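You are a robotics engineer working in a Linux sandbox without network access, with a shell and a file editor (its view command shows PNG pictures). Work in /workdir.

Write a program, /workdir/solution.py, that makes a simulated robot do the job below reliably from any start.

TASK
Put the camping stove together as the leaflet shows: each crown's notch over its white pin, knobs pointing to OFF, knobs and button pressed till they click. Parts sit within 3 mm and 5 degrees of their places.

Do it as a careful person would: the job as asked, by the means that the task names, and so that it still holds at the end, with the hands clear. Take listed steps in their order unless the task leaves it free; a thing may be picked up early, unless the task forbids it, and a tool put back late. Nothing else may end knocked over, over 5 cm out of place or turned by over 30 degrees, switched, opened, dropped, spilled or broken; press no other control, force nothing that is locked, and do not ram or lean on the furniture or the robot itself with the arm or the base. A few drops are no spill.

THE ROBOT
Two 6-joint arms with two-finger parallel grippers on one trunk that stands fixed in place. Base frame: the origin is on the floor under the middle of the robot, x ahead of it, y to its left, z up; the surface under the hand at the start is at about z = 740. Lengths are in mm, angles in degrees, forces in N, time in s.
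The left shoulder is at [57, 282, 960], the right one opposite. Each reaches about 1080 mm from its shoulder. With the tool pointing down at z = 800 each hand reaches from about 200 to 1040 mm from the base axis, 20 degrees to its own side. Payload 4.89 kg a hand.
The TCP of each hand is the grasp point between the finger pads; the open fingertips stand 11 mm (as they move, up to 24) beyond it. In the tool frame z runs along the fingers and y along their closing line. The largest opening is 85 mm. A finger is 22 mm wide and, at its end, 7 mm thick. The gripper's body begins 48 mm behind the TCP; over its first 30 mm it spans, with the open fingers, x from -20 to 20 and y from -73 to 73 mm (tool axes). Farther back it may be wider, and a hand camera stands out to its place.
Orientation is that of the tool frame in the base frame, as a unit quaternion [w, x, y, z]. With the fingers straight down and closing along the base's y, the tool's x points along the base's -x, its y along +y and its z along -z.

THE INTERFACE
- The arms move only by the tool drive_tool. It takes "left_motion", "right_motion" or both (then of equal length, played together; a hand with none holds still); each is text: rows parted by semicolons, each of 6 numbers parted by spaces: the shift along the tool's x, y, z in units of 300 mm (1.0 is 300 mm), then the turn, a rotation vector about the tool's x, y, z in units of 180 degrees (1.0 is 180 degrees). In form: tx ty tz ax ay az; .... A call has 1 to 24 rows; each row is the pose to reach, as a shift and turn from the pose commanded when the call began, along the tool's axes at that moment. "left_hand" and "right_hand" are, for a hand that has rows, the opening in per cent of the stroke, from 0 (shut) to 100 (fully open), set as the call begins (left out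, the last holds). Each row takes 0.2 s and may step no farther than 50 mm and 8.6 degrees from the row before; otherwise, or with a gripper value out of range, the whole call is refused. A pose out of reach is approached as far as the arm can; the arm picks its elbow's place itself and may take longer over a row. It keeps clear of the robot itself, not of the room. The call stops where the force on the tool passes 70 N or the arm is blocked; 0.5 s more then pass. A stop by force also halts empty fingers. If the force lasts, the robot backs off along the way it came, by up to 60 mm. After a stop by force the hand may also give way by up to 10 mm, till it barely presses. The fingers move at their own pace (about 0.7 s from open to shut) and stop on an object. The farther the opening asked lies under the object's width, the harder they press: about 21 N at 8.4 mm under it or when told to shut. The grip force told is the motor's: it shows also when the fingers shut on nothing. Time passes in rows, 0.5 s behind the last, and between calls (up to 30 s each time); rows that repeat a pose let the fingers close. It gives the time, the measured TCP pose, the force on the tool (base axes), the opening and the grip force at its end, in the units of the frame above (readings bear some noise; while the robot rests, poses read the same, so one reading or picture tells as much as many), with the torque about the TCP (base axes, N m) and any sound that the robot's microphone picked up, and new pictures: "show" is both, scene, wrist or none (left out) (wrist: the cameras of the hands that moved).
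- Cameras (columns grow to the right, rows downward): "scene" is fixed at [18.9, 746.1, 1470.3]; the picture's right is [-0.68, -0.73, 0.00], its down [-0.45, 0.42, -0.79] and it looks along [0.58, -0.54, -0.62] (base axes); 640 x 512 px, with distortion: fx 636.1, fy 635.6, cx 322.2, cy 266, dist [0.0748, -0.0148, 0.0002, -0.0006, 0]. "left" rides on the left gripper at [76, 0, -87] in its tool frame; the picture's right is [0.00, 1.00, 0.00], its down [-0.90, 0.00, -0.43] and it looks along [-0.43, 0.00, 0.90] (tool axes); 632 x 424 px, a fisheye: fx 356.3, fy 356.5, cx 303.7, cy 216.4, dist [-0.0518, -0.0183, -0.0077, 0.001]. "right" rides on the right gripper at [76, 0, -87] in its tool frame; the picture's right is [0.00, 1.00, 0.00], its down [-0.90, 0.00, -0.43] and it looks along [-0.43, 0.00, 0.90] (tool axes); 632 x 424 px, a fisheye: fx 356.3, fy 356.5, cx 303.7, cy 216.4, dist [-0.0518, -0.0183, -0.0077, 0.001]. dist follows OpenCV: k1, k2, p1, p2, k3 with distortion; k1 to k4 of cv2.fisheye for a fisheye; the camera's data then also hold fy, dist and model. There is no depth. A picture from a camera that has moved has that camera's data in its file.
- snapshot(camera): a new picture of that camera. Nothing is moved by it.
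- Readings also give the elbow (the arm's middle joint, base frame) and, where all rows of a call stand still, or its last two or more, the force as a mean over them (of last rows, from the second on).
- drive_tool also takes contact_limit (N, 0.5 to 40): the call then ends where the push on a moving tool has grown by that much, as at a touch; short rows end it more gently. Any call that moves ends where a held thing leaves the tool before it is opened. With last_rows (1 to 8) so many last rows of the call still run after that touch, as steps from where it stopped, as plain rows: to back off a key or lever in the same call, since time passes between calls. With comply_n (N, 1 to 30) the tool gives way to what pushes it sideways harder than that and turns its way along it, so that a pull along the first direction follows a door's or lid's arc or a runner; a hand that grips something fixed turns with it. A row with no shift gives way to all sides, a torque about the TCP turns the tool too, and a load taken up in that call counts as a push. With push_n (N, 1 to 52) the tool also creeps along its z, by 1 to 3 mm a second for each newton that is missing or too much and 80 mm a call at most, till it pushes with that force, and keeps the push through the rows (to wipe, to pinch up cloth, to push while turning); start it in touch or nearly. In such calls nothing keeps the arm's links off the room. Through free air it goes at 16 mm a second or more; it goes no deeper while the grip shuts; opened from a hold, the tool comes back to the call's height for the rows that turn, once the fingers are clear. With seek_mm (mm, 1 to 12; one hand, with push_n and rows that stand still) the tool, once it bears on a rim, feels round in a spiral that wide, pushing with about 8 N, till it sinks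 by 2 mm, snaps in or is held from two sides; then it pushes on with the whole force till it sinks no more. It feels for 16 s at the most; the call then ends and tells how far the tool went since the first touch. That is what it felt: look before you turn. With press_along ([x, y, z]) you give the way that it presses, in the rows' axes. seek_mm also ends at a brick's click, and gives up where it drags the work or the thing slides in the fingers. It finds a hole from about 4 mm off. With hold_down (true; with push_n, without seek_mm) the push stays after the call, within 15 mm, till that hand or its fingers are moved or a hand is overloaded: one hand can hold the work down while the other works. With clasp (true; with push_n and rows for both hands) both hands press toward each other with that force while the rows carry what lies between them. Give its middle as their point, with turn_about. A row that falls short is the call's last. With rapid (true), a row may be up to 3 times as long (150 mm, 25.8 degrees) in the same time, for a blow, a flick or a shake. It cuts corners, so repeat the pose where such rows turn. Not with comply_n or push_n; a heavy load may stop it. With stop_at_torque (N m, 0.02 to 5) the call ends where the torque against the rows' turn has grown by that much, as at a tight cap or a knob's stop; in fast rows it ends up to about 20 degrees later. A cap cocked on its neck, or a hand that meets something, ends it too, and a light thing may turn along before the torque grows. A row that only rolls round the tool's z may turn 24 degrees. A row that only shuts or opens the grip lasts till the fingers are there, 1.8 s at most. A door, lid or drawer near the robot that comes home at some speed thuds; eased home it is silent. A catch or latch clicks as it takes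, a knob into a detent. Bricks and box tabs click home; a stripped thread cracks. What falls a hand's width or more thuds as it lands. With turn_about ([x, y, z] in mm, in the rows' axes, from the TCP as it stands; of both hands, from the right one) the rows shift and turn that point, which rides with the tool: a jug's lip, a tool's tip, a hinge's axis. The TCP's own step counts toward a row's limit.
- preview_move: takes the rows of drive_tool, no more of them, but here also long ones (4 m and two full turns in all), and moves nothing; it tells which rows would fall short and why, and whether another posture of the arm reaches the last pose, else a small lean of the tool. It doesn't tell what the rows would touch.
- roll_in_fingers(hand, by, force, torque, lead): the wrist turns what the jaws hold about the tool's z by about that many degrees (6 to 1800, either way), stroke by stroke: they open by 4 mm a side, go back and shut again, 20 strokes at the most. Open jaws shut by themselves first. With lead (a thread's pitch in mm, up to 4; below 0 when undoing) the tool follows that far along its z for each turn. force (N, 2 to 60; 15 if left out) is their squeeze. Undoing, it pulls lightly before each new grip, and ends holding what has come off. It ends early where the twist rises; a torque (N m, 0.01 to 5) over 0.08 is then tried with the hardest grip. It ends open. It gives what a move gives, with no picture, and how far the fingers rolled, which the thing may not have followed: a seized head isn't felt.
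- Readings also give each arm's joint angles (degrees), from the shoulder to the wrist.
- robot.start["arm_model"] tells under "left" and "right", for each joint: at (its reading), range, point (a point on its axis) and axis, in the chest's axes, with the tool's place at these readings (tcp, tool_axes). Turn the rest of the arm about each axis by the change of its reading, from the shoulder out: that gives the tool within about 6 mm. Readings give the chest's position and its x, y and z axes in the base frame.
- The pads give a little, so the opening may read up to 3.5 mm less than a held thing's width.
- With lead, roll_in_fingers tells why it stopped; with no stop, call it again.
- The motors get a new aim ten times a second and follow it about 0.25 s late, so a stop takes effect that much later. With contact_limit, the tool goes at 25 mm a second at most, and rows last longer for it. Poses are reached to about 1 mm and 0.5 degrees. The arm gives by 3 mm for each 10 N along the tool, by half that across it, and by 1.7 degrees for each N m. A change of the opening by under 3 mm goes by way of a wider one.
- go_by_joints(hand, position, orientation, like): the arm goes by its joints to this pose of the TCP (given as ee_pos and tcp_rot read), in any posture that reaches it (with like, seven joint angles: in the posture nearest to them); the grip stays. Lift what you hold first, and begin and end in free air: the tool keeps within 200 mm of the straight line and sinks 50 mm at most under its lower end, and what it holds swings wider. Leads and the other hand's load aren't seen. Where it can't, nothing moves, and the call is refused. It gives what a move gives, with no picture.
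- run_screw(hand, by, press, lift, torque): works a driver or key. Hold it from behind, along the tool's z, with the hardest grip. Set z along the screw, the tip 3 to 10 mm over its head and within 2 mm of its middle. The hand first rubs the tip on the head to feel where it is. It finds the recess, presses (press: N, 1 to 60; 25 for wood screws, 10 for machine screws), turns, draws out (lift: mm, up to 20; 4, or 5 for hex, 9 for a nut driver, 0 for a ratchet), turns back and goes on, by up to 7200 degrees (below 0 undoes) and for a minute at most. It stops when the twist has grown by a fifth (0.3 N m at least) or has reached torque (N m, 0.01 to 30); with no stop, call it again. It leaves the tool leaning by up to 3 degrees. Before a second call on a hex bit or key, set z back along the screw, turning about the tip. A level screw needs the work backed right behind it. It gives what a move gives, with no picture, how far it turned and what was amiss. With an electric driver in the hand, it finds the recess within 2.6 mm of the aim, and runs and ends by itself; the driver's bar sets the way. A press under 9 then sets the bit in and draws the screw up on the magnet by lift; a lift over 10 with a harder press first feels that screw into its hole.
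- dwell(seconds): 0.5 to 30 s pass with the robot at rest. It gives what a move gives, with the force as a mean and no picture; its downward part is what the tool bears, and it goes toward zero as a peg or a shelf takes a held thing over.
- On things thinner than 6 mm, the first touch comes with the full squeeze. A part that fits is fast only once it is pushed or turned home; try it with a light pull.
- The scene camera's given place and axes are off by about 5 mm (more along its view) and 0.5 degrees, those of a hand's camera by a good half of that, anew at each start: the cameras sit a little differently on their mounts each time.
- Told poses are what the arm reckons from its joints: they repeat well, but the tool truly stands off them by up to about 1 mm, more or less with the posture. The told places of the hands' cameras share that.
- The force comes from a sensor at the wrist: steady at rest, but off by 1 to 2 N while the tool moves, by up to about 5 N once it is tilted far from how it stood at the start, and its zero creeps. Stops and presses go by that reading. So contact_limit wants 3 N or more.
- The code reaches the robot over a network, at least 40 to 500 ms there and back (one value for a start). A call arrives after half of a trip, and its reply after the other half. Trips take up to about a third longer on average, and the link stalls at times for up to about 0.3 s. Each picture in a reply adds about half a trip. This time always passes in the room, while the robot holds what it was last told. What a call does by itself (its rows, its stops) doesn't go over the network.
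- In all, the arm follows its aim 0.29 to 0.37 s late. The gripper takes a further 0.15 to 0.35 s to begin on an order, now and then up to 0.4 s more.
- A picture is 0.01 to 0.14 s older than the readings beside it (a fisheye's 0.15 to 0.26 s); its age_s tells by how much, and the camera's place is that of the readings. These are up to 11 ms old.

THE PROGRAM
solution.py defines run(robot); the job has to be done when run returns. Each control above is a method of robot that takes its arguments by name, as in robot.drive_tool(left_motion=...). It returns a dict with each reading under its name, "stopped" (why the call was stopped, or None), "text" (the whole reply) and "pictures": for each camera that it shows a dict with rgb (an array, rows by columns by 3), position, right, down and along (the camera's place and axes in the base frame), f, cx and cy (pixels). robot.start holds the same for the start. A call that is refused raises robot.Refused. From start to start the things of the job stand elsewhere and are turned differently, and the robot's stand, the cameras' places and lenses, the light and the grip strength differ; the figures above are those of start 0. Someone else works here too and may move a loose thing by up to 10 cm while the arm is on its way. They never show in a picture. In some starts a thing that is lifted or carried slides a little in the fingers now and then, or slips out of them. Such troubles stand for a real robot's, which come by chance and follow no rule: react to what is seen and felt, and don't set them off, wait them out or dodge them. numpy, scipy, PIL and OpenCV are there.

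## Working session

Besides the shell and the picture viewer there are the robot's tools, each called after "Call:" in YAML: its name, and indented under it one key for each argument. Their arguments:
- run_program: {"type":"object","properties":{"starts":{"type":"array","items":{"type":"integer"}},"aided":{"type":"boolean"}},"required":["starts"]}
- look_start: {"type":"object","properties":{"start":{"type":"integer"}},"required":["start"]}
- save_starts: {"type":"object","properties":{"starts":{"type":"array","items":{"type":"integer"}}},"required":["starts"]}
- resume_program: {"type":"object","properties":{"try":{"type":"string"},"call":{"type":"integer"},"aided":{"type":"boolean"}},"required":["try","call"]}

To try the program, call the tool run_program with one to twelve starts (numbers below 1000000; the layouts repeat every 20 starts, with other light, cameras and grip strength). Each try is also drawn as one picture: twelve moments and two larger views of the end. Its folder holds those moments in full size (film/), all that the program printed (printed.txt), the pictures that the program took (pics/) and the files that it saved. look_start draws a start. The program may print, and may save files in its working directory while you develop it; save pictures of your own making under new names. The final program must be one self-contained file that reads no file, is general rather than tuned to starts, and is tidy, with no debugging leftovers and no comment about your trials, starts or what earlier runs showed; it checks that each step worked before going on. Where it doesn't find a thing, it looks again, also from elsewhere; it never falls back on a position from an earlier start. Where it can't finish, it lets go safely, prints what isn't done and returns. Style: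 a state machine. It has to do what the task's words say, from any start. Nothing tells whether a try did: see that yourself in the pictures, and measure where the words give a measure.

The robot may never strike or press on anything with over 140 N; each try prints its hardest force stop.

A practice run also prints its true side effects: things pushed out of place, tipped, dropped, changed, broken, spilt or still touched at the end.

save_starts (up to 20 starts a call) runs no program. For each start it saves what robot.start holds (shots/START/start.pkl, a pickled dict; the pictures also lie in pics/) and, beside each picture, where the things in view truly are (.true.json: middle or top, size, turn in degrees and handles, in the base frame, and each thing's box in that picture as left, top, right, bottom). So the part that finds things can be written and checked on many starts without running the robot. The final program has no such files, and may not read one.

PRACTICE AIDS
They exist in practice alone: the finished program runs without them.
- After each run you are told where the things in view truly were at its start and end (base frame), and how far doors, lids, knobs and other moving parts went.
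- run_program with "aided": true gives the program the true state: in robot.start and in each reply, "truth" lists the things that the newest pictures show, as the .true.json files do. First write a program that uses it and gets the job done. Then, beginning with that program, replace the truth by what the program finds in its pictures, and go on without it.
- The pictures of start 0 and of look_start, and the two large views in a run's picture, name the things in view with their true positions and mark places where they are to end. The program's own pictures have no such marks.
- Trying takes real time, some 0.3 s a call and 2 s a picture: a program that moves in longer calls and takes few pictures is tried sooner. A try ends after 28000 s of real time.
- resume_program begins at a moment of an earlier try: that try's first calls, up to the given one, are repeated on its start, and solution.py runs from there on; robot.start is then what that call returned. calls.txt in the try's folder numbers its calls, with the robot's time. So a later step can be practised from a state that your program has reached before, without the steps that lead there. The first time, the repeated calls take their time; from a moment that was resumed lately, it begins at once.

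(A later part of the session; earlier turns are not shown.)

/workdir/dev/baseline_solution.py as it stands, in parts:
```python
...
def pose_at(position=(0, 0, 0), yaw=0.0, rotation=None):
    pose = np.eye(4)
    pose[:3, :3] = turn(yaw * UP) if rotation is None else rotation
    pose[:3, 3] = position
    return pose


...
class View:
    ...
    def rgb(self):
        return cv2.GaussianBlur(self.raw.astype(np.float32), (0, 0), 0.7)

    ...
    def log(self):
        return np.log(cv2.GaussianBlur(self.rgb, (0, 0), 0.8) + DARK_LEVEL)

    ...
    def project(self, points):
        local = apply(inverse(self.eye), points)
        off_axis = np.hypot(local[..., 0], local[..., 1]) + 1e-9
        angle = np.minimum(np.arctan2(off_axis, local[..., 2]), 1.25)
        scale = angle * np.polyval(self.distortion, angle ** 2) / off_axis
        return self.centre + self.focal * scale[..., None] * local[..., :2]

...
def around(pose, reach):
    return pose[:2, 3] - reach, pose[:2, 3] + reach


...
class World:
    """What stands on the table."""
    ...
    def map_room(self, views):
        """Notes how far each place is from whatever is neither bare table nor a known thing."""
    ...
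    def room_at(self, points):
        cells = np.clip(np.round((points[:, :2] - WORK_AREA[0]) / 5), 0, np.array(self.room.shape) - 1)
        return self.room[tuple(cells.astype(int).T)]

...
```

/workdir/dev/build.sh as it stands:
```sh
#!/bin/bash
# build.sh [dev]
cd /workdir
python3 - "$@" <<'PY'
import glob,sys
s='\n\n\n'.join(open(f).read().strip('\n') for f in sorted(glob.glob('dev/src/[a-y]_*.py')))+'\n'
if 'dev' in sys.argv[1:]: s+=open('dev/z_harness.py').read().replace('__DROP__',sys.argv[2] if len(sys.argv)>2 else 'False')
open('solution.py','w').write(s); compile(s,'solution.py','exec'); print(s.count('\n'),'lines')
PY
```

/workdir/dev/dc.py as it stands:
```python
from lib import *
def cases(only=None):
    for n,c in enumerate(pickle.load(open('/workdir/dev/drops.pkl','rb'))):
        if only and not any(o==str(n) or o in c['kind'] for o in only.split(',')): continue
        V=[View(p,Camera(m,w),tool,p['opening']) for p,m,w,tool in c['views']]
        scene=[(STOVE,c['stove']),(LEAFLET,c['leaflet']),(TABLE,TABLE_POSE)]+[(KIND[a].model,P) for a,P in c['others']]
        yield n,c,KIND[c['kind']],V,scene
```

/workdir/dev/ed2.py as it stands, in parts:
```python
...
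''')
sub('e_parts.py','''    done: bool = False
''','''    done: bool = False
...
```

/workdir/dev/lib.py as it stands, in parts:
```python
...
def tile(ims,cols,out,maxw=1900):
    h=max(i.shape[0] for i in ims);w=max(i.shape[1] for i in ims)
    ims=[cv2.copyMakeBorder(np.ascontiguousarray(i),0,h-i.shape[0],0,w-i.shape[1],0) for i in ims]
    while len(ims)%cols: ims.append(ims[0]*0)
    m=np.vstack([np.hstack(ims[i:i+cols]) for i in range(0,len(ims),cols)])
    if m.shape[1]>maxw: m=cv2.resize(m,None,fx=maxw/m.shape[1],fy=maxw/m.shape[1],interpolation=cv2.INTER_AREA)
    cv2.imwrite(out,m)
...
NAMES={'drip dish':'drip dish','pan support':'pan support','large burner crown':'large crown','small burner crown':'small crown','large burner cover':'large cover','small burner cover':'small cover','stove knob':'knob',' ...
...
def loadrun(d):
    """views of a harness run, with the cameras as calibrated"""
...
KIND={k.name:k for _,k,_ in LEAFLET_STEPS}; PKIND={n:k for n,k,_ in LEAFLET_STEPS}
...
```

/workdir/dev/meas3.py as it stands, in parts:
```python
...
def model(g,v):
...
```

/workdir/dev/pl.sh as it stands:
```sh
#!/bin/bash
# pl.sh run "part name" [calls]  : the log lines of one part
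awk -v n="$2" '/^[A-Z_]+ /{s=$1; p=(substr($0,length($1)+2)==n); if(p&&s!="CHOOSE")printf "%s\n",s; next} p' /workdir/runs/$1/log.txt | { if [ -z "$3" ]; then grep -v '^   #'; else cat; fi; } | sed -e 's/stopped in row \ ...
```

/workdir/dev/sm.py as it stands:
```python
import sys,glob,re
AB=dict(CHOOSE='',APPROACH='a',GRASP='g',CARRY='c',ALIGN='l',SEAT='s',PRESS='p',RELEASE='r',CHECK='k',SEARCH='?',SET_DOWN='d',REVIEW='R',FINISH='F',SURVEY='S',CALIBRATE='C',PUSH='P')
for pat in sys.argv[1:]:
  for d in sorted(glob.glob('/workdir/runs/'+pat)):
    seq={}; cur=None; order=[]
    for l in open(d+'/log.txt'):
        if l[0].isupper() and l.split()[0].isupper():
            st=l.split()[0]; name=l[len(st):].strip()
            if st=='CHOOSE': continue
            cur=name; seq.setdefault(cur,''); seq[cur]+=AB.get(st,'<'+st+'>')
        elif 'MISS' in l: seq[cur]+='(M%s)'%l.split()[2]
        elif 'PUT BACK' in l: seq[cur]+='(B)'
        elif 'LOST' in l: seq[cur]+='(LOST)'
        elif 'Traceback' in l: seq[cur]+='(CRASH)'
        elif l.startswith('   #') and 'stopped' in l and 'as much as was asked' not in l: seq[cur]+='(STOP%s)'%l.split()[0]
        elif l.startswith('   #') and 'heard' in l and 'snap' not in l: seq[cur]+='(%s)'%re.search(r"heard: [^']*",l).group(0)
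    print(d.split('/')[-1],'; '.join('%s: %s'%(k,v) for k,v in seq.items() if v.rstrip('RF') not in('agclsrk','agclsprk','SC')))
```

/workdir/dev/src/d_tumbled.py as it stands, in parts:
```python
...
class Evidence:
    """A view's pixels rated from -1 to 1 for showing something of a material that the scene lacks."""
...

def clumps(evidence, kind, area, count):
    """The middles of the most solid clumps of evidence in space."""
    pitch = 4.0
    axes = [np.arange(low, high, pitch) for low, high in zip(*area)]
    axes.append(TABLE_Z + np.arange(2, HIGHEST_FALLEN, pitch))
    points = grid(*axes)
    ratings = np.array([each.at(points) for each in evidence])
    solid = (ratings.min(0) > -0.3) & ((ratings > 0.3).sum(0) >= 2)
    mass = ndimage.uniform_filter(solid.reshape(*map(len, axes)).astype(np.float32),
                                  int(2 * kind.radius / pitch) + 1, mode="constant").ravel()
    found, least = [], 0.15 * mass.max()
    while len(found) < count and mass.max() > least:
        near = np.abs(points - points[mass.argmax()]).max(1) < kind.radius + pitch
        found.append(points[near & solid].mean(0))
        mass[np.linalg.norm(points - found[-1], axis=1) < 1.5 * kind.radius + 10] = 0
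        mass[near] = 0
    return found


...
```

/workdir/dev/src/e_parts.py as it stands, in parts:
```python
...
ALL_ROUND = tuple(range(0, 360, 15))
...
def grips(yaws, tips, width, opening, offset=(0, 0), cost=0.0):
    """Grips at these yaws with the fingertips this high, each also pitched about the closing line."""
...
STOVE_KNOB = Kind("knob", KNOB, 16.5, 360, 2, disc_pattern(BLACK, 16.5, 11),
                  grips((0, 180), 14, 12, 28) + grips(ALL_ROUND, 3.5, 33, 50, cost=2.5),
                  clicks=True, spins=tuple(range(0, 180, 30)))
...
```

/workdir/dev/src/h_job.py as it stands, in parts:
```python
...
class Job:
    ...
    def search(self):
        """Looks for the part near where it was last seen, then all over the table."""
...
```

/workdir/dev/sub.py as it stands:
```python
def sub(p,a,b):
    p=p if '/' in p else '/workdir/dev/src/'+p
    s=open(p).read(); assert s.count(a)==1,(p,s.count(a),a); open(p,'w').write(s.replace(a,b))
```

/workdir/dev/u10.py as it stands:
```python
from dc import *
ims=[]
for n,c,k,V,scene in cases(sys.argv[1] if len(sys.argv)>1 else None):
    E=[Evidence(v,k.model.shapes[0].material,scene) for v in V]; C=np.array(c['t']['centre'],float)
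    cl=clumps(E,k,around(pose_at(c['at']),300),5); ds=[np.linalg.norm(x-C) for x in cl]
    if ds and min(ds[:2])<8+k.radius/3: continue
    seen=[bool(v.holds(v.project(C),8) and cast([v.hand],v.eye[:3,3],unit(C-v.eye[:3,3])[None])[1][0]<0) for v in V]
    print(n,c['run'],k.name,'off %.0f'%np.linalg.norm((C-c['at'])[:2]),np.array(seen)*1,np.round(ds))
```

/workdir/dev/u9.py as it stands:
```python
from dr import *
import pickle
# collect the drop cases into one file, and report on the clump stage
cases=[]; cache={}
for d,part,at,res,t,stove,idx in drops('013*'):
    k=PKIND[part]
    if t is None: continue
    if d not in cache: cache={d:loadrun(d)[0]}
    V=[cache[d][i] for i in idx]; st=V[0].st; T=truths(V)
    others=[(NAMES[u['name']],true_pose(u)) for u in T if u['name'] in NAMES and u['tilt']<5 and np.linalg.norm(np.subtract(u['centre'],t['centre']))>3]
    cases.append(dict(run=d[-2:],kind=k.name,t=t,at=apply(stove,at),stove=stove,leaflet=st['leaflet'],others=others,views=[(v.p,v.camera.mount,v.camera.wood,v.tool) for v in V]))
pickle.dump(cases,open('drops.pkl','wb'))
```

View /workdir/runs/014_start43/film.png

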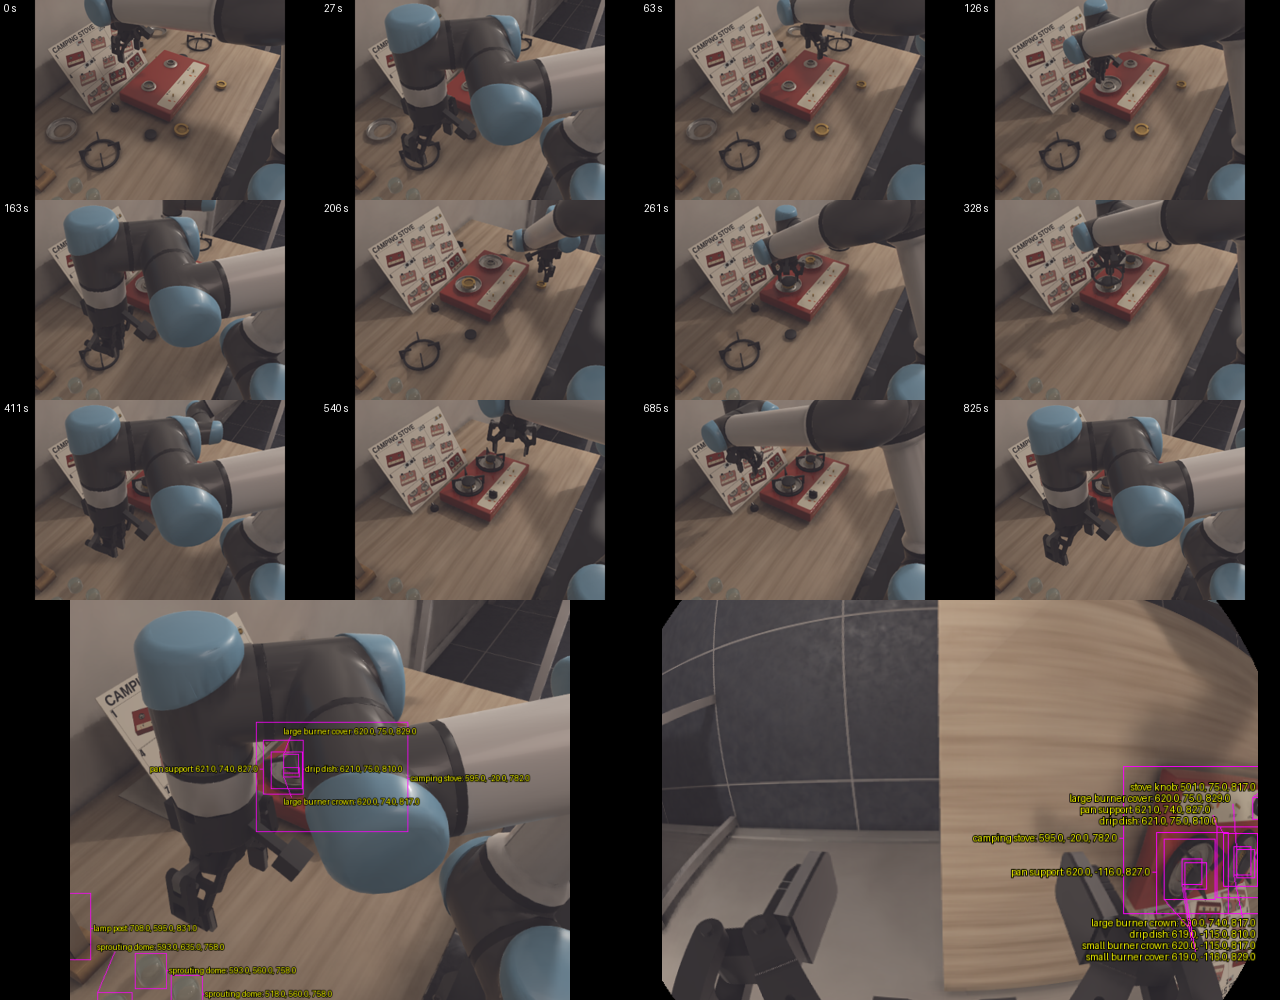

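```bash
cd /workdir/runs/014_start43; ls . pics | tail -42 | tr '\n' ' '; cat printed.txt; sed -n '165,254p' calls.txt | cut -c1-150
```

```text
255_left.json 255_left.png 258_left.json 258_left.png 264_left.json 264_left.png 265_left.json 265_left.png 266_left.json 266_left.png 267_left.json 267_left.png 268_left.json 268_left.png 269_left.json 269_left.png 271_left.json 271_left.png 273_right.json 273_right.png 274_right.json 274_right.png 275_right.json 275_right.png 276_right.json 276_right.png 278_left.json 278_left.png 285_left.json 285_left.png 286_left.json 286_left.png 287_left.json 287_left.png 289_left.json 289_left.png 296_left.json 296_left.png 297_left.json 297_left.png 298_left.json 298_left.png Not done: right knob, igniter button.
165 495.1 s drive_tool
166 506.9 s drive_tool
167 509.0 s drive_tool
168 510.5 s drive_tool
169 514.0 s drive_tool
170 516.2 s drive_tool
171 518.1 s drive_tool
172 519.2 s drive_tool
173 521.4 s drive_tool
174 525.6 s drive_tool
175 529.7 s drive_tool
176 539.8 s drive_tool
177 541.0 s drive_tool
178 544.1 s drive_tool
179 547.5 s drive_tool
180 550.6 s drive_tool
181 553.3 s drive_tool
182 557.0 s drive_tool
183 560.1 s drive_tool
184 563.4 s drive_tool
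185 566.5 s drive_tool
186 575.6 s drive_tool
187 580.7 s drive_tool
188 582.3 s drive_tool
189 585.8 s drive_tool
190 588.0 s drive_tool
191 590.1 s drive_tool
192 591.2 s drive_tool
193 593.4 s drive_tool
194 597.5 s drive_tool
195 601.7 s drive_tool
196 611.7 s drive_tool
197 614.9 s drive_tool
198 618.2 s drive_tool
199 621.3 s drive_tool
200 622.8 s drive_tool
201 626.5 s drive_tool
202 629.6 s drive_tool
203 632.9 s drive_tool
204 636.0 s drive_tool
205 646.3 s drive_tool
206 651.4 s drive_tool
207 653.0 s drive_tool
208 656.4 s drive_tool
209 658.5 s drive_tool
210 660.5 s drive_tool
211 661.6 s drive_tool
212 663.9 s drive_tool
213 668.0 s drive_tool
214 672.1 s drive_tool
215 684.8 s drive_tool
216 686.9 s drive_tool
217 688.4 s drive_tool
218 691.9 s drive_tool
219 694.2 s drive_tool
220 696.2 s drive_tool
221 697.3 s drive_tool
222 699.6 s drive_tool
223 703.7 s drive_tool
224 707.8 s drive_tool
225 717.2 s drive_tool
226 720.4 s drive_tool
227 723.7 s drive_tool
228 726.8 s drive_tool
229 729.5 s drive_tool
230 733.2 s drive_tool
231 736.3 s drive_tool
232 739.6 s drive_tool
233 742.7 s drive_tool
234 755.1 s drive_tool
235 760.2 s drive_tool
236 761.8 s drive_tool
237 765.3 s drive_tool
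238 767.3 s drive_tool
239 769.4 s drive_tool
240 770.5 s drive_tool
241 772.7 s drive_tool
242 776.8 s drive_tool
243 781.0 s drive_tool
244 793.1 s drive_tool
245 795.4 s drive_tool
246 796.9 s drive_tool
247 800.4 s drive_tool
248 802.4 s drive_tool
249 804.5 s drive_tool
250 805.5 s drive_tool
251 807.8 s drive_tool
252 812.0 s drive_tool
253 816.1 s drive_tool
254 825.1 s drive_tool
```

```bash
cd /workdir; bash dev/build.sh dev; cd runs/014_start43/pics; ls | grep png | tail -40 | tr '\n' ' '; python3 -c "
import cv2,numpy as np
ims=[cv2.imread(f)[::-1,::-1] for f in ('258_left.png','278_left.png','289_left.png','285_left.png')]
cv2.imwrite('/workdir/dev/m.png',np.vstack([np.hstack(ims[:2]),np.hstack(ims[2:])]))"
```

```text
1923 lines
220_right.png 221_right.png 222_right.png 223_right.png 226_left.png 232_left.png 233_left.png 234_left.png 235_left.png 237_left.png 238_left.png 239_left.png 241_right.png 242_right.png 243_right.png 244_right.png 247_left.png 253_left.png 254_left.png 255_left.png 258_left.png 264_left.png 265_left.png 266_left.png 267_left.png 268_left.png 269_left.png 271_left.png 273_right.png 274_right.png 275_right.png 276_right.png 278_left.png 285_left.png 286_left.png 287_left.png 289_left.png 296_left.png 297_left.png 298_left.png 
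```

View /workdir/dev/m.png

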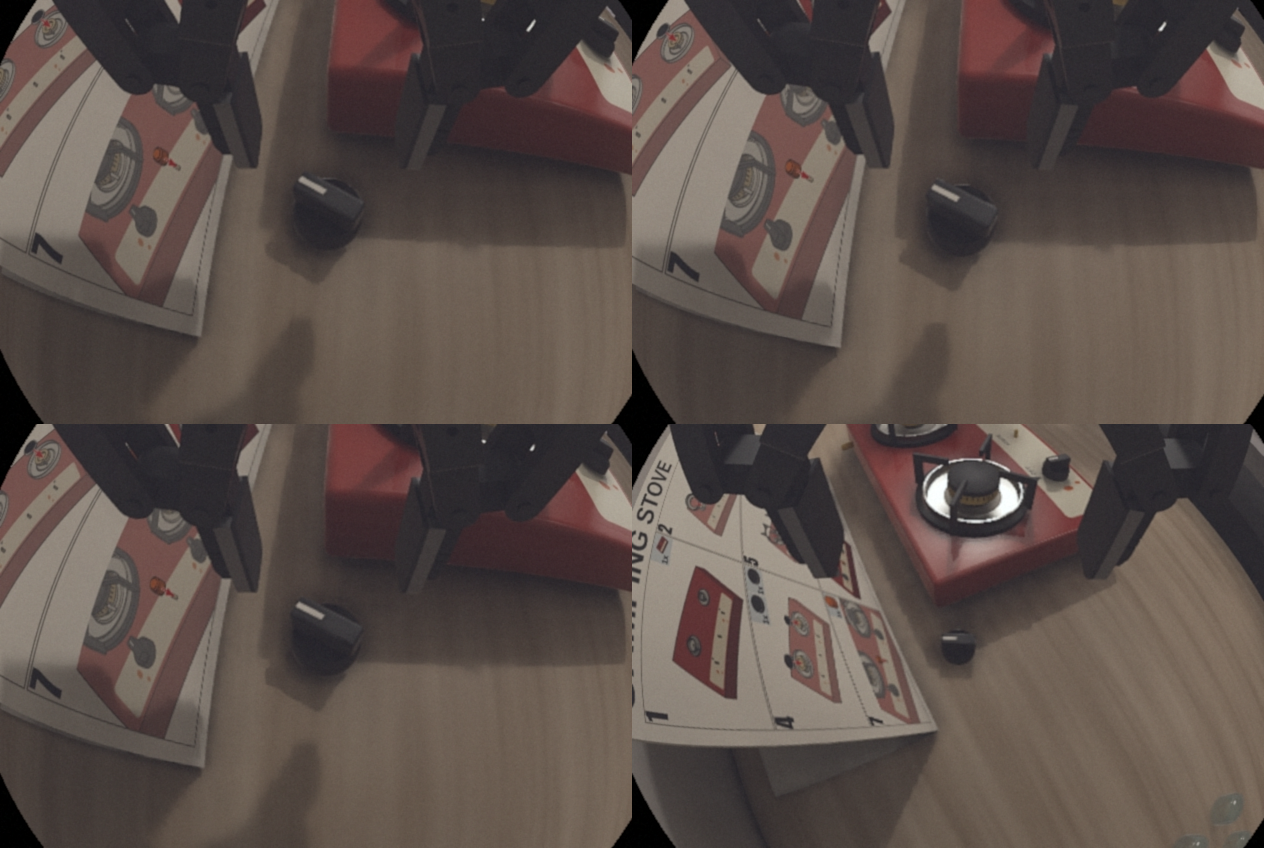

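Call:
run_program:
  starts: [43]
  aided: true

```text
start 43: the program ran to its end; ended at 854 s after 264 calls; force stops 0; side effects: none; picture: runs/015_start43/film.png
truly, at the start (base frame, mm): camping stove middle [595.0, -20.0, 782.0], turned -90.0 degrees; drip dish middle [806.0, 409.0, 748.0], turned 86.0 degrees; pan support middle [605.0, 421.0, 765.0], turned -178.0 degrees; large burner crown middle [404.0, 181.0, 750.0], turned -56.0 degrees; large burner cover middle [629.0, -261.0, 747.0], turned 88.0 degrees; drip dish middle [879.0, -421.0, 748.0], turned 75.0 degrees; pan support middle [611.0, -427.0, 765.0], turned 146.0 degrees; small burner crown middle [371.0, -152.0, 750.0], turned 115.0 degrees; small burner cover middle [498.0, 257.0, 747.0], turned 90.0 degrees; stove knob middle [704.0, 213.0, 753.0], turned -116.0 degrees; stove knob middle [888.0, -255.0, 753.0], turned 108.0 degrees; igniter button middle [833.0, -212.0, 749.0], turned 117.0 degrees; stove leaflet middle [860.0, 72.0, 873.0], turned -90.0 degrees
truly, at the end (base frame, mm): camping stove middle [595.0, -20.0, 782.0], turned -90.0 degrees; drip dish middle [621.0, 74.0, 810.0], turned 56.0 degrees; pan support middle [620.0, 74.0, 827.0], turned 89.0 degrees; large burner crown middle [621.0, 74.0, 817.0], turned -90.0 degrees; large burner cover middle [620.0, 75.0, 829.0], turned 118.0 degrees; drip dish middle [619.0, -115.0, 810.0], turned 105.0 degrees; pan support middle [620.0, -115.0, 827.0], turned 180.0 degrees; small burner crown middle [619.0, -115.0, 817.0], turned -91.0 degrees; small burner cover middle [618.0, -115.0, 829.0], turned 44.0 degrees; stove knob middle [706.0, 213.0, 753.0], turned -118.0 degrees; stove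 knob middle [501.0, 75.0, 817.0], turned -91.0 degrees; sprouting dome middle [518.0, 560.0, 758.0], turned 90.0 degrees; sprouting dome middle [593.0, 560.0, 758.0], turned 90.0 degrees; sprouting dome middle [593.0, 635.0, 758.0], turned 90.0 degrees; lamp post middle [708.0, 595.0, 831.0], turned -90.0 degrees
Not done: right knob, igniter button.
calls 264 {'search': 9, 'approach': 17, 'grasp': 17, 'align': 9, 'set_down': 0}
```

```bash
cd /workdir; python3 dev/sm.py '015*'; bash dev/pl.sh 015_start43 "right knob" c | head -40; grep -n "plan\|^CHOOSE" runs/015_start43/log.txt | tail -22
```

```text
015_start43 small cover: ag?agclsrk; right knob: ?ag?ag?ag?ag?ag?ag?ag?F
SEARCH  #154 t459 r rows 24 [ 404.9 -512.9 1075.3] F [ 0.1 -0.1 0. ] op 25.9 
 #155 t460 r rows 3 [ 400.5 -540.3 1079.8] F [-0.2 -0.8 -0.3] op 25.9 
 #156 t465 l rows 15 {'left_hand': 100.0, 'show': 'wrist'} [ 419.1 130.3 1080.5] F [-0.6 -0.8 -0.6] op 85.1 
 #157 t468 l rows 12 {'left_hand': 100.0, 'show': 'wrist'} [ 720.3 130.3 1079.3] F [-0.3 -0.8 0.1] op 85.1 
 #158 t471 l rows 13 {'left_hand': 100.0, 'show': 'wrist'} [ 719.2 449.9 1079.1] F [-0.3 -0.3 -0.4] op 85.1 
 #159 t474 l rows 12 {'left_hand': 100.0, 'show': 'wrist'} [ 420.7 450.7 1079.6] F [-0.7 -0.7 -0.3] op 85.1 
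 #160 t477 l rows 10 [ 399. 540.5 1080. ] F [-0.2 -0.6 -0.8] op 85.1 
 #161 t481 r rows 15 {'right_hand': 100.0, 'show': 'wrist'} [ 418.9 -129.5 1080.2] F [-0.2 -0.1 -0.3] op 85.1 
 #162 t484 r rows 12 {'right_hand': 100.0, 'show': 'wrist'} [ 720.2 -129.4 1080.3] F [ 0.2 -0.3 -0.2] op 85.1 
 #163 t488 r rows 13 {'right_hand': 100.0, 'show': 'wrist'} [ 720.1 -450.2 1079.7] F [ 0.1 -0.9 -0.4] op 85.1 
 #164 t491 r rows 12 {'right_hand': 100.0, 'show': 'wrist'} [ 419.8 -449.3 1079.9] F [-0.6 -0.4 -0.5] op 85.1 
 examine igniter button [ 832.4 -211. 739.9] sup 0.95 q 0.84 n 134 
 examine knob [721.5 734.9 740.3] sup 0.36 q 0.24 n 128 
 examine knob [704.4 211.9 739.8] sup 0.91 q 0.69 n 452 
 examine knob [499.9 75.3 802.6] sup 0.88 q 0.48 n 50 
 cpu 8
 plan left pitch 0 w 33 seating True cost 4.5 [704.4 211.9 739.8]
APPROACH  #165 t502 r rows 10 [ 399.8 -539.7 1079.9] F [ 0.2 -0.3 -0.3] op 85.1 
 #166 t507 l rows 18 {'left_hand': 58, 'show': 'wrist'} [705.8 213.6 827.1] F [-0.1 -0.7 -0.7] op 49.9 
 examine knob [704.5 212.5 739.8] sup 0.74 q 0.55 n 132 err[ 0.5 -0.5 -0.2] yaw -1.9 tilt 0.1/0
GRASP  #167 t508 l rows 1 [705.3 212.4 810.9] F [ 0.1 -0.9 0.1] op 49.9 
 #168 t512 l rows 14 {'contact_limit': 5.0} [704.4 212.7 767. ] F [-0.3 -0.3 0.3] op 49.9 
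 #169 t514 l rows 5 {'left_hand': 0.0} [704.4 212.7 767.1] F [-0.5 -0.4 0.4] op 35.5 
 #170 t516 l rows 5 {'left_hand': 58} [704.4 212.7 767.1] F [-0.3 -0.4 0.1] op 49.6 
 #171 t517 l rows 2 [704.1 212.6 826.6] F [-0.5 -1. -0.7] op 49.6 
SEARCH  #172 t519 l rows 8 {'left_hand': 100.0, 'show': 'wrist'} [ 736.1 275.2 1000.4] F [-0.5 -0.6 0.2] op 85.1 
 #173 t524 l rows 17 {'left_hand': 100.0, 'show': 'wrist'} [ 635.1 220.4 1000.4] F [ 0.2 -0.3 0.1] op 85.1 
 #174 t528 l rows 17 {'left_hand': 100.0, 'show': 'wrist'} [720.8 144.8 999.4] F [-0.3 -0.7 -0.5] op 85.1 
 examine knob [704.4 212.3 739.1] sup 0.90 q 0.71 n 363 
 examine knob [502.3 80.5 802.1] sup 0.48 q 0.29 n 91 
 cpu 7
 plan left pitch 0 w 33 seating True cost 4.5 [704.4 212.3 739.1]
APPROACH  #175 t541 l rows 24 {'left_hand': 58} [705.3 209.7 952.3] F [-0.9 -1. -0.3] op 50.4 
 #176 t543 l rows 7 {'left_hand': 58, 'show': 'wrist'} [704.7 212.4 826. ] F [-0.1 -0.5 -0.2] op 50.4 
 examine knob [704.8 212. 738.9] sup 0.70 q 0.52 n 98 err[ 0.8 -1. -1.1] yaw -1.3 tilt 0.0/0
GRASP  #177 t544 l rows 1 [704.6 212.5 810.7] F [-0.2 -0.1 0.3] op 50.4 
 #178 t548 l rows 14 {'contact_limit': 5.0} [704.5 211.3 765.4] F [-0.4 -0.5 -0.2] op 50.4 
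 #179 t550 l rows 5 {'left_hand': 0.0} [704.5 211.3 765.5] F [-0.5 -0.3 -0.1] op 35.5 
 #180 t552 l rows 5 {'left_hand': 58} [704.5 211.3 765.5] F [-0.4 -0.4 -0.2] op 49.6 
 #181 t553 l rows 2 [704.6 212.4 825.8] F [-0.4 -1.9 0.1] op 49.6 
239:CHOOSE small cover
240:      plan left pitch 0 w 4.8 seating True cost 0.4 [605.2 420.1 739.8]
269:CHOOSE left pan support
270:      plan right pitch 0 w 4.8 seating True cost 0.2 [ 610.1 -427.6  740.2]
300:CHOOSE right pan support
301:      plan right pitch 0 w 12 seating True cost 1.3 [ 887.4 -256.   740.2]
334:CHOOSE left knob
352:CHOOSE right knob
353:      plan left pitch 0 w 33 seating True cost 4.5 [704.4 211.9 739.8]
371:CHOOSE right knob
372:      plan left pitch 0 w 33 seating True cost 4.5 [704.4 212.3 739.1]
416:CHOOSE right knob
417:      plan left pitch 0 w 33 seating True cost 4.5 [704.5 211.9 739.4]
435:CHOOSE right knob
436:      plan left pitch 0 w 33 seating True cost 4.5 [704.7 212.4 738.9]
466:CHOOSE right knob
467:      plan left pitch 0 w 33 seating True cost 4.5 [704.6 212.3 739.4]
485:CHOOSE right knob
486:      plan left pitch 0 w 33 seating True cost 4.6 [705.8 212.3 738.9]
505:CHOOSE right knob
506:      plan left pitch 0 w 33 seating True cost 4.6 [706.2 212.3 738.6]
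523:CHOOSE right knob
```

```bash
cd /workdir; python3 - <<'E'
import glob,re,collections
R=collections.defaultdict(list)
for d in sorted(glob.glob('runs/01[0-5]*/log.txt')):
    st=None
    for l in open(d):
        if l[0].isupper(): st=l.split()[0]
        m=re.search(r'plan \w+ pitch (\S+) w (\S+)',l)
        if m: w=float(m[2]); p=m[1]
        if st=='GRASP' and "_hand': 0.0" in l: R[w].append(float(re.search(r'op (\S+)',l)[1]))
for w,v in sorted(R.items()): 
    v=sorted(v); print(w,len(v),v[:4],v[len(v)//2],v[-4:])
E
bash dev/pl.sh 015_start43 "small cover" c | head -16
```

```text
4.4 66 [0.0, 0.0, 0.0, 3.0] 4.5 [5.3, 5.3, 5.3, 5.3]
4.8 58 [0.0, 4.7, 4.7, 4.7] 4.8 [4.9, 5.0, 5.0, 5.0]
12.0 49 [0.0, 11.8, 11.8, 11.9] 12.0 [12.1, 12.1, 12.1, 12.1]
21.0 29 [20.3, 20.3, 20.3, 20.3] 20.7 [20.8, 20.8, 20.9, 20.9]
33.0 8 [33.3, 35.5, 35.5, 35.5] 35.5 [35.5, 35.5, 35.5, 35.5]
45.0 29 [45.1, 45.1, 45.1, 45.1] 45.6 [46.0, 46.1, 46.1, 46.1]
46.0 33 [0.0, 0.0, 45.2, 45.5] 45.9 [46.1, 46.1, 46.1, 46.1]
57.0 30 [56.6, 56.7, 56.8, 56.8] 57.7 [58.1, 58.1, 58.1, 58.1]
58.0 30 [57.2, 57.2, 57.2, 57.3] 57.8 [58.1, 58.1, 58.1, 58.1]
APPROACH  #86 t271 l rows 15 [ 400.9 540.7 1079.4] F [-0.7 0.3 0. ] op 72.0 
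 #87 t277 r rows 24 {'right_hand': 77} [497.8 255.7 826.5] F [ 0. -0.3 0.4] op 65.9 
 #88 t278 r rows 2 {'right_hand': 77, 'show': 'wrist'} [497.2 256.5 828.8] F [ 0.2 -0.4 -0.1] op 65.9 
 examine small cover [498. 257. 740.] sup 1.00 q 0.95 n 104 err[-0. -0. -0.] yaw 0.0 tilt 0.0/0
GRASP  #89 t279 r rows 1 [498.5 257. 813.3] F [ 0.7 -0.9 0. ] op 65.9 
 #90 t283 r rows 14 {'contact_limit': 5.0} [498.4 257.1 768.8] F [ 0.6 -0.6 0.5] op 65.9 
 #91 t285 r rows 5 {'right_hand': 0.0} [498.5 257.1 768.9] F [ 0.7 -0.4 0.5] op 0.0 
 #92 t288 r rows 5 {'right_hand': 77} [498.5 257.1 768.9] F [ 0.7 -0.2 0.4] op 66.4 
 #93 t289 r rows 2 [497.9 256.6 828.9] F [ 0.5 -0.6 0.7] op 66.4 
SEARCH  #94 t294 r rows 24 [ 397.8 -539.7 1078.7] F [-0. -0.4 0.3] op 66.4 
 #95 t300 l rows 20 {'left_hand': 100.0, 'show': 'wrist'} [526.1 321.5 999. ] F [ 0.1 -0.8 -0.4] op 84.8 
 #96 t304 l rows 17 {'left_hand': 100.0, 'show': 'wrist'} [428.4 262.1 999.6] F [-0.4 -0.3 -0.3] op 84.8 
 #97 t308 l rows 17 {'left_hand': 100.0, 'show': 'wrist'} [ 516.5 189.7 1000.2] F [-0.2 -0.6 -0.4] op 84.8 
 examine small cover [440. 330.1 738.9] sup 0.99 q 0.92 n 312 
 examine small cover [700.5 207.4 739.8] sup 0.35 q 0.22 n 112 
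 plan left pitch 0 w 46 seating True cost 0.3 [440. 330.1 738.9]
```

```bash
cd /workdir/dev; python3 - <<'E'
from sub import sub
sub('e_parts.py','grips(ALL_ROUND, 3.5, 33, 50, cost=2.5)','grips(ALL_ROUND, 3.5, 35.5, 52, cost=2.5)')
sub('./u9.py',"if d not in cache: cache={d:loadrun(d)[0]}","""if d not in cache:
        V,_,S=loadrun(d); cache={d:V}; W=World(); s0=[s[2] for s in S if s[1]=='choose'][0]; W.stove,W.leaflet=s0['stove'],s0['leaflet']
        for p,(P,_) in zip(W.parts,s0['parts']): p.pose=P
        W.map_room([v for v in V if v.p['state'] in('','survey','calibrate')])
        for v in V:
            for c in('rgb','log','slopes','likeness'): v.__dict__.pop(c,None)""")
sub('./u9.py',"cases.append(dict(run","cases.append(dict(room=W.room,run")
E
OMP_NUM_THREADS=1 python3 u9.py; python3 - <<'E'
from dc import *
ims=[];seen=set()
for n,c,k,V,scene in cases():
    W=World(); W.room=c['room']
    print(n,c['run'],k.name,'t',c['t']['tilt'],'z',c['t']['centre'][2],'off %.0f'%np.linalg.norm((np.array(c['t']['centre'])-c['at'])[:2]),'room %.0f'%W.room_at(np.array([c['t']['centre']]))[0],end=' | ')
    if c['run'] not in seen: seen.add(c['run']); ims.append(cv2.resize(np.clip((c['room']>0)*80+c['room']*2,0,255).astype(np.uint8)[::-1,::-1],None,fx=1.5,fy=1.5))
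tile(ims,3,'m.png')
E
```

```text
0 13 drip dish t 0 z 748.0 off 80 room 305 | 1 13 drip dish t 55 z 788.0 off 69 room 252 | 2 13 large crown t 0 z 812.0 off 36 room 345 | 3 13 small crown t 0 z 812.0 off 59 room 350 | 4 13 large cover t 180 z 809.0 off 119 room 396 | 5 13 small cover t 157 z 817.0 off 88 room 381 | 6 13 pan support t 180 z 765.0 off 211 room 228 | 7 13 pan support t 43 z 802.0 off 85 room 310 | 8 13 knob t 90 z 757.0 off 183 room 135 | 9 13 igniter button t 0 z 811.0 off 51 room 365 | 10 14 drip dish t 0 z 748.0 off 52 room 230 | 11 14 drip dish t 59 z 790.0 off 92 room 360 | 12 14 large crown t 0 z 750.0 off 107 room 335 | 13 14 small crown t 0 z 812.0 off 19 room 210 | 14 14 large cover t 0 z 747.0 off 245 room 265 | 15 14 small cover t 180 z 747.0 off 133 room 254 | 16 14 pan support t 0 z 765.0 off 128 room 320 | 17 14 pan support t 0 z 827.0 off 62 room 260 | 18 14 knob t 126 z 753.0 off 121 room 283 | 19 14 igniter button t 0 z 749.0 off 350 room 295 | 20 15 drip dish t 37 z 778.0 off 85 room 90 | 21 15 large crown t 10 z 815.0 off 15 room 92 | 22 15 small crown t 0 z 812.0 off 55 room 365 | 23 15 large cover t 0 z 809.0 off 87 room 300 | 24 15 small cover t 0 z 747.0 off 177 room 70 | 25 15 pan support t 11 z 838.0 off 23 room 130 | 26 15 knob t 126 z 815.0 off 14 room 280 | 27 15 igniter button t 0 z 749.0 off 182 room 180 | 28 16 drip dish t 0 z 748.0 off 66 room 265 | 29 16 drip dish t 15 z 762.0 off 64 room 240 | 30 16 large crown t 30 z 828.0 off 12 room 365 | 31 16 small crown t 0 z 812.0 off 54 room 345 | 32 16 large cover t 50 z 836.0 off 46 room 393 | 33 16 small cover t 0 z 809.0 off 91 room 307 | 34 16 pan support t 38 z 799.0 off 60 room 365 | 35 16 pan support t 13 z 840.0 off 62 room 345 | 36 16 knob t 126 z 815.0 off 162 room 275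 | 37 16 igniter button t 0 z 749.0 off 48 room 235 | 38 17 drip dish t 4 z 812.0 off 51 room 315 | 39 17 drip dish t 7 z 754.0 off 86 room 311 | 40 17 large crown t 0 z 812.0 off 55 room 205 | 41 17 small crown t 180 z 750.0 off 121 room 305 | 42 17 large cover t 0 z 747.0 off 101 room 300 | 43 17 small cover t 0 z 809.0 off 46 room 255 | 44 17 pan support t 32 z 796.0 off 151 room 270 | 45 17 knob t 0 z 815.0 off 33 room 372 | 46 18 drip dish t 13 z 821.0 off 69 room 265 | 47 18 drip dish t 13 z 822.0 off 45 room 375 | 48 18 small crown t 180 z 812.0 off 61 room 355 | 49 18 large cover t 0 z 747.0 off 84 room 315 | 50 18 small cover t 0 z 809.0 off 69 room 335 | 51 18 pan support t 0 z 765.0 off 74 room 190 | 52 18 pan support t 0 z 765.0 off 85 room 175 | 53 18 knob t 126 z 753.0 off 49 room 230 | 54 18 igniter button t 0 z 811.0 off 48 room 370 | 
```

View /workdir/dev/m.png

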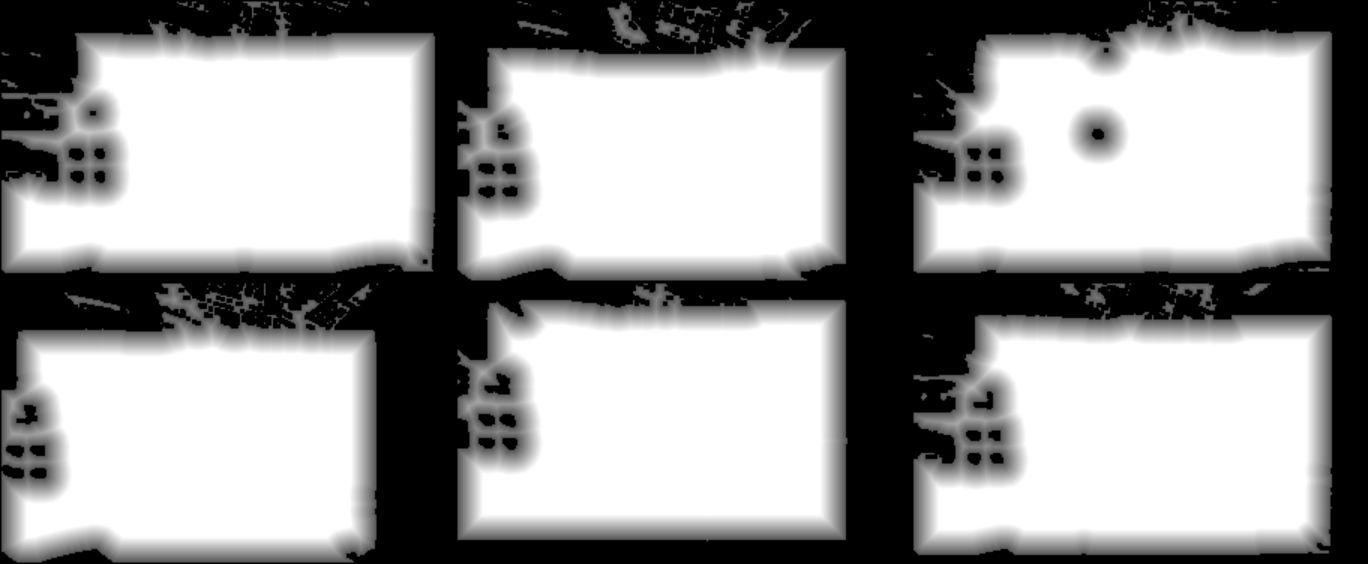

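```bash
cd /workdir/dev; python3 - <<'E'
from sub import sub
sub('./u9.py',"cases.append(dict(room","cases.append(dict(unknown=[u for u in T if u['name'] in NAMES and u['tilt']>=5 and np.linalg.norm(np.subtract(u['centre'],t['centre']))>3],room")
sub('d_tumbled.py','''def clumps(evidence, kind, area, count):
    """The middles of the most solid clumps of evidence in space."""''','''def clumps(evidence, kind, area, allowed, count):
    """The middles of the most solid clumps of evidence in space, among the points that are allowed."""''')
sub('d_tumbled.py',"((ratings > 0.3).sum(0) >= 2)\n","((ratings > 0.3).sum(0) >= 2) & allowed(points)\n")
open('dc.py','a').write('''
def allow(c):
    W=World(); W.room=c['room']
    def f(p):
        ok=W.room_at(p)>12
        for u in c['unknown']: ok&=np.linalg.norm(p-u['centre'],axis=1)>KIND[NAMES[u['name']]].radius+15
        return ok
    return f
''')
sub('./u10.py',"300),5)","300),allow(c),5)")
sub('./u10.py',"np.round(ds))","np.round(ds),'t',c['t']['tilt'],'z',[int(x[2]) for x in cl])")
E
export OMP_NUM_THREADS=1; python3 u9.py; time python3 u10.py
```

```text
8 13 knob off 183 [1 1 1] [144. 159.   3. 143. 109.] t 90 z [838, 829, 757, 809, 782]
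10 14 drip dish off 52 [1 1 1] [223. 240. 219. 217.  13.] t 0 z [803, 791, 809, 808, 759]
17 14 pan support off 62 [1 1 1] [ 42.  73. 236.  51.  44.] t 0 z [799, 784, 811, 812, 814]
18 14 knob off 121 [1 1 1] [414. 397. 427. 390. 404.] t 126 z [837, 840, 823, 811, 813]
19 14 igniter button off 350 [0 0 0] [] t 0 z []
25 15 pan support off 23 [1 1 1] [ 78.  33. 117. 109.  59.] t 11 z [795, 826, 770, 782, 821]
28 16 drip dish off 66 [1 1 1] [250. 245.  13. 267. 266.] t 0 z [825, 828, 760, 821, 832]
43 17 small cover off 46 [1 1 1] [279. 249.   6. 309. 276.] t 0 z [809, 827, 813, 794, 838]
44 17 pan support off 151 [1 1 1] [279. 269.  11. 293. 377.] t 32 z [826, 826, 788, 825, 796]
47 18 drip dish off 45 [1 1 1] [30. 63. 41. 46. 50.] t 13 z [819, 802, 825, 812, 812]
51 18 pan support off 74 [1 1 1] [ 38. 214.  68. 264.  96.] t 0 z [758, 836, 762, 839, 763]
52 18 pan support off 85 [1 1 1] [177. 141. 215.  10. 166.] t 0 z [825, 804, 830, 757, 793]
53 18 knob off 49 [1 1 1] [285. 264. 309. 208. 324.] t 126 z [841, 841, 841, 786, 822]
real	0m44.945s
user	0m44.173s
sys	0m0.835s
```

```bash
cd /workdir/dev; cat > u11.py <<'E'
from dc import *
ims=[]
for n,c,k,V,scene in cases(sys.argv[1]):
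    E=[Evidence(v,k.model.shapes[0].material,scene) for v in V]; C=np.array(c['t']['centre'],float)
    cl=clumps(E,k,around(pose_at(c['at']),300),allow(c),3)
    for e in E:
        v=e.view; im=np.clip(v.rgb[...,::-1]*1.3,0,255).astype(np.uint8); im[e.rating>.3]=(0,200,255); im[e.rating==0]//=2
        for x in cl: cv2.circle(im,tuple(v.project(x).astype(int)),10,(255,0,255),2)
        cv2.circle(im,tuple(v.project(C).astype(int)),14,(0,255,0),1)
        im=np.ascontiguousarray(im[::-1,::-1]); cv2.putText(im,str(n),(5,400),0,1,(255,255,255),2); ims.append(im)
tile(ims,3,'m.png',1500)
E
OMP_NUM_THREADS=1 python3 u11.py 8,10,18,43,53
```

```text
(no output)
```

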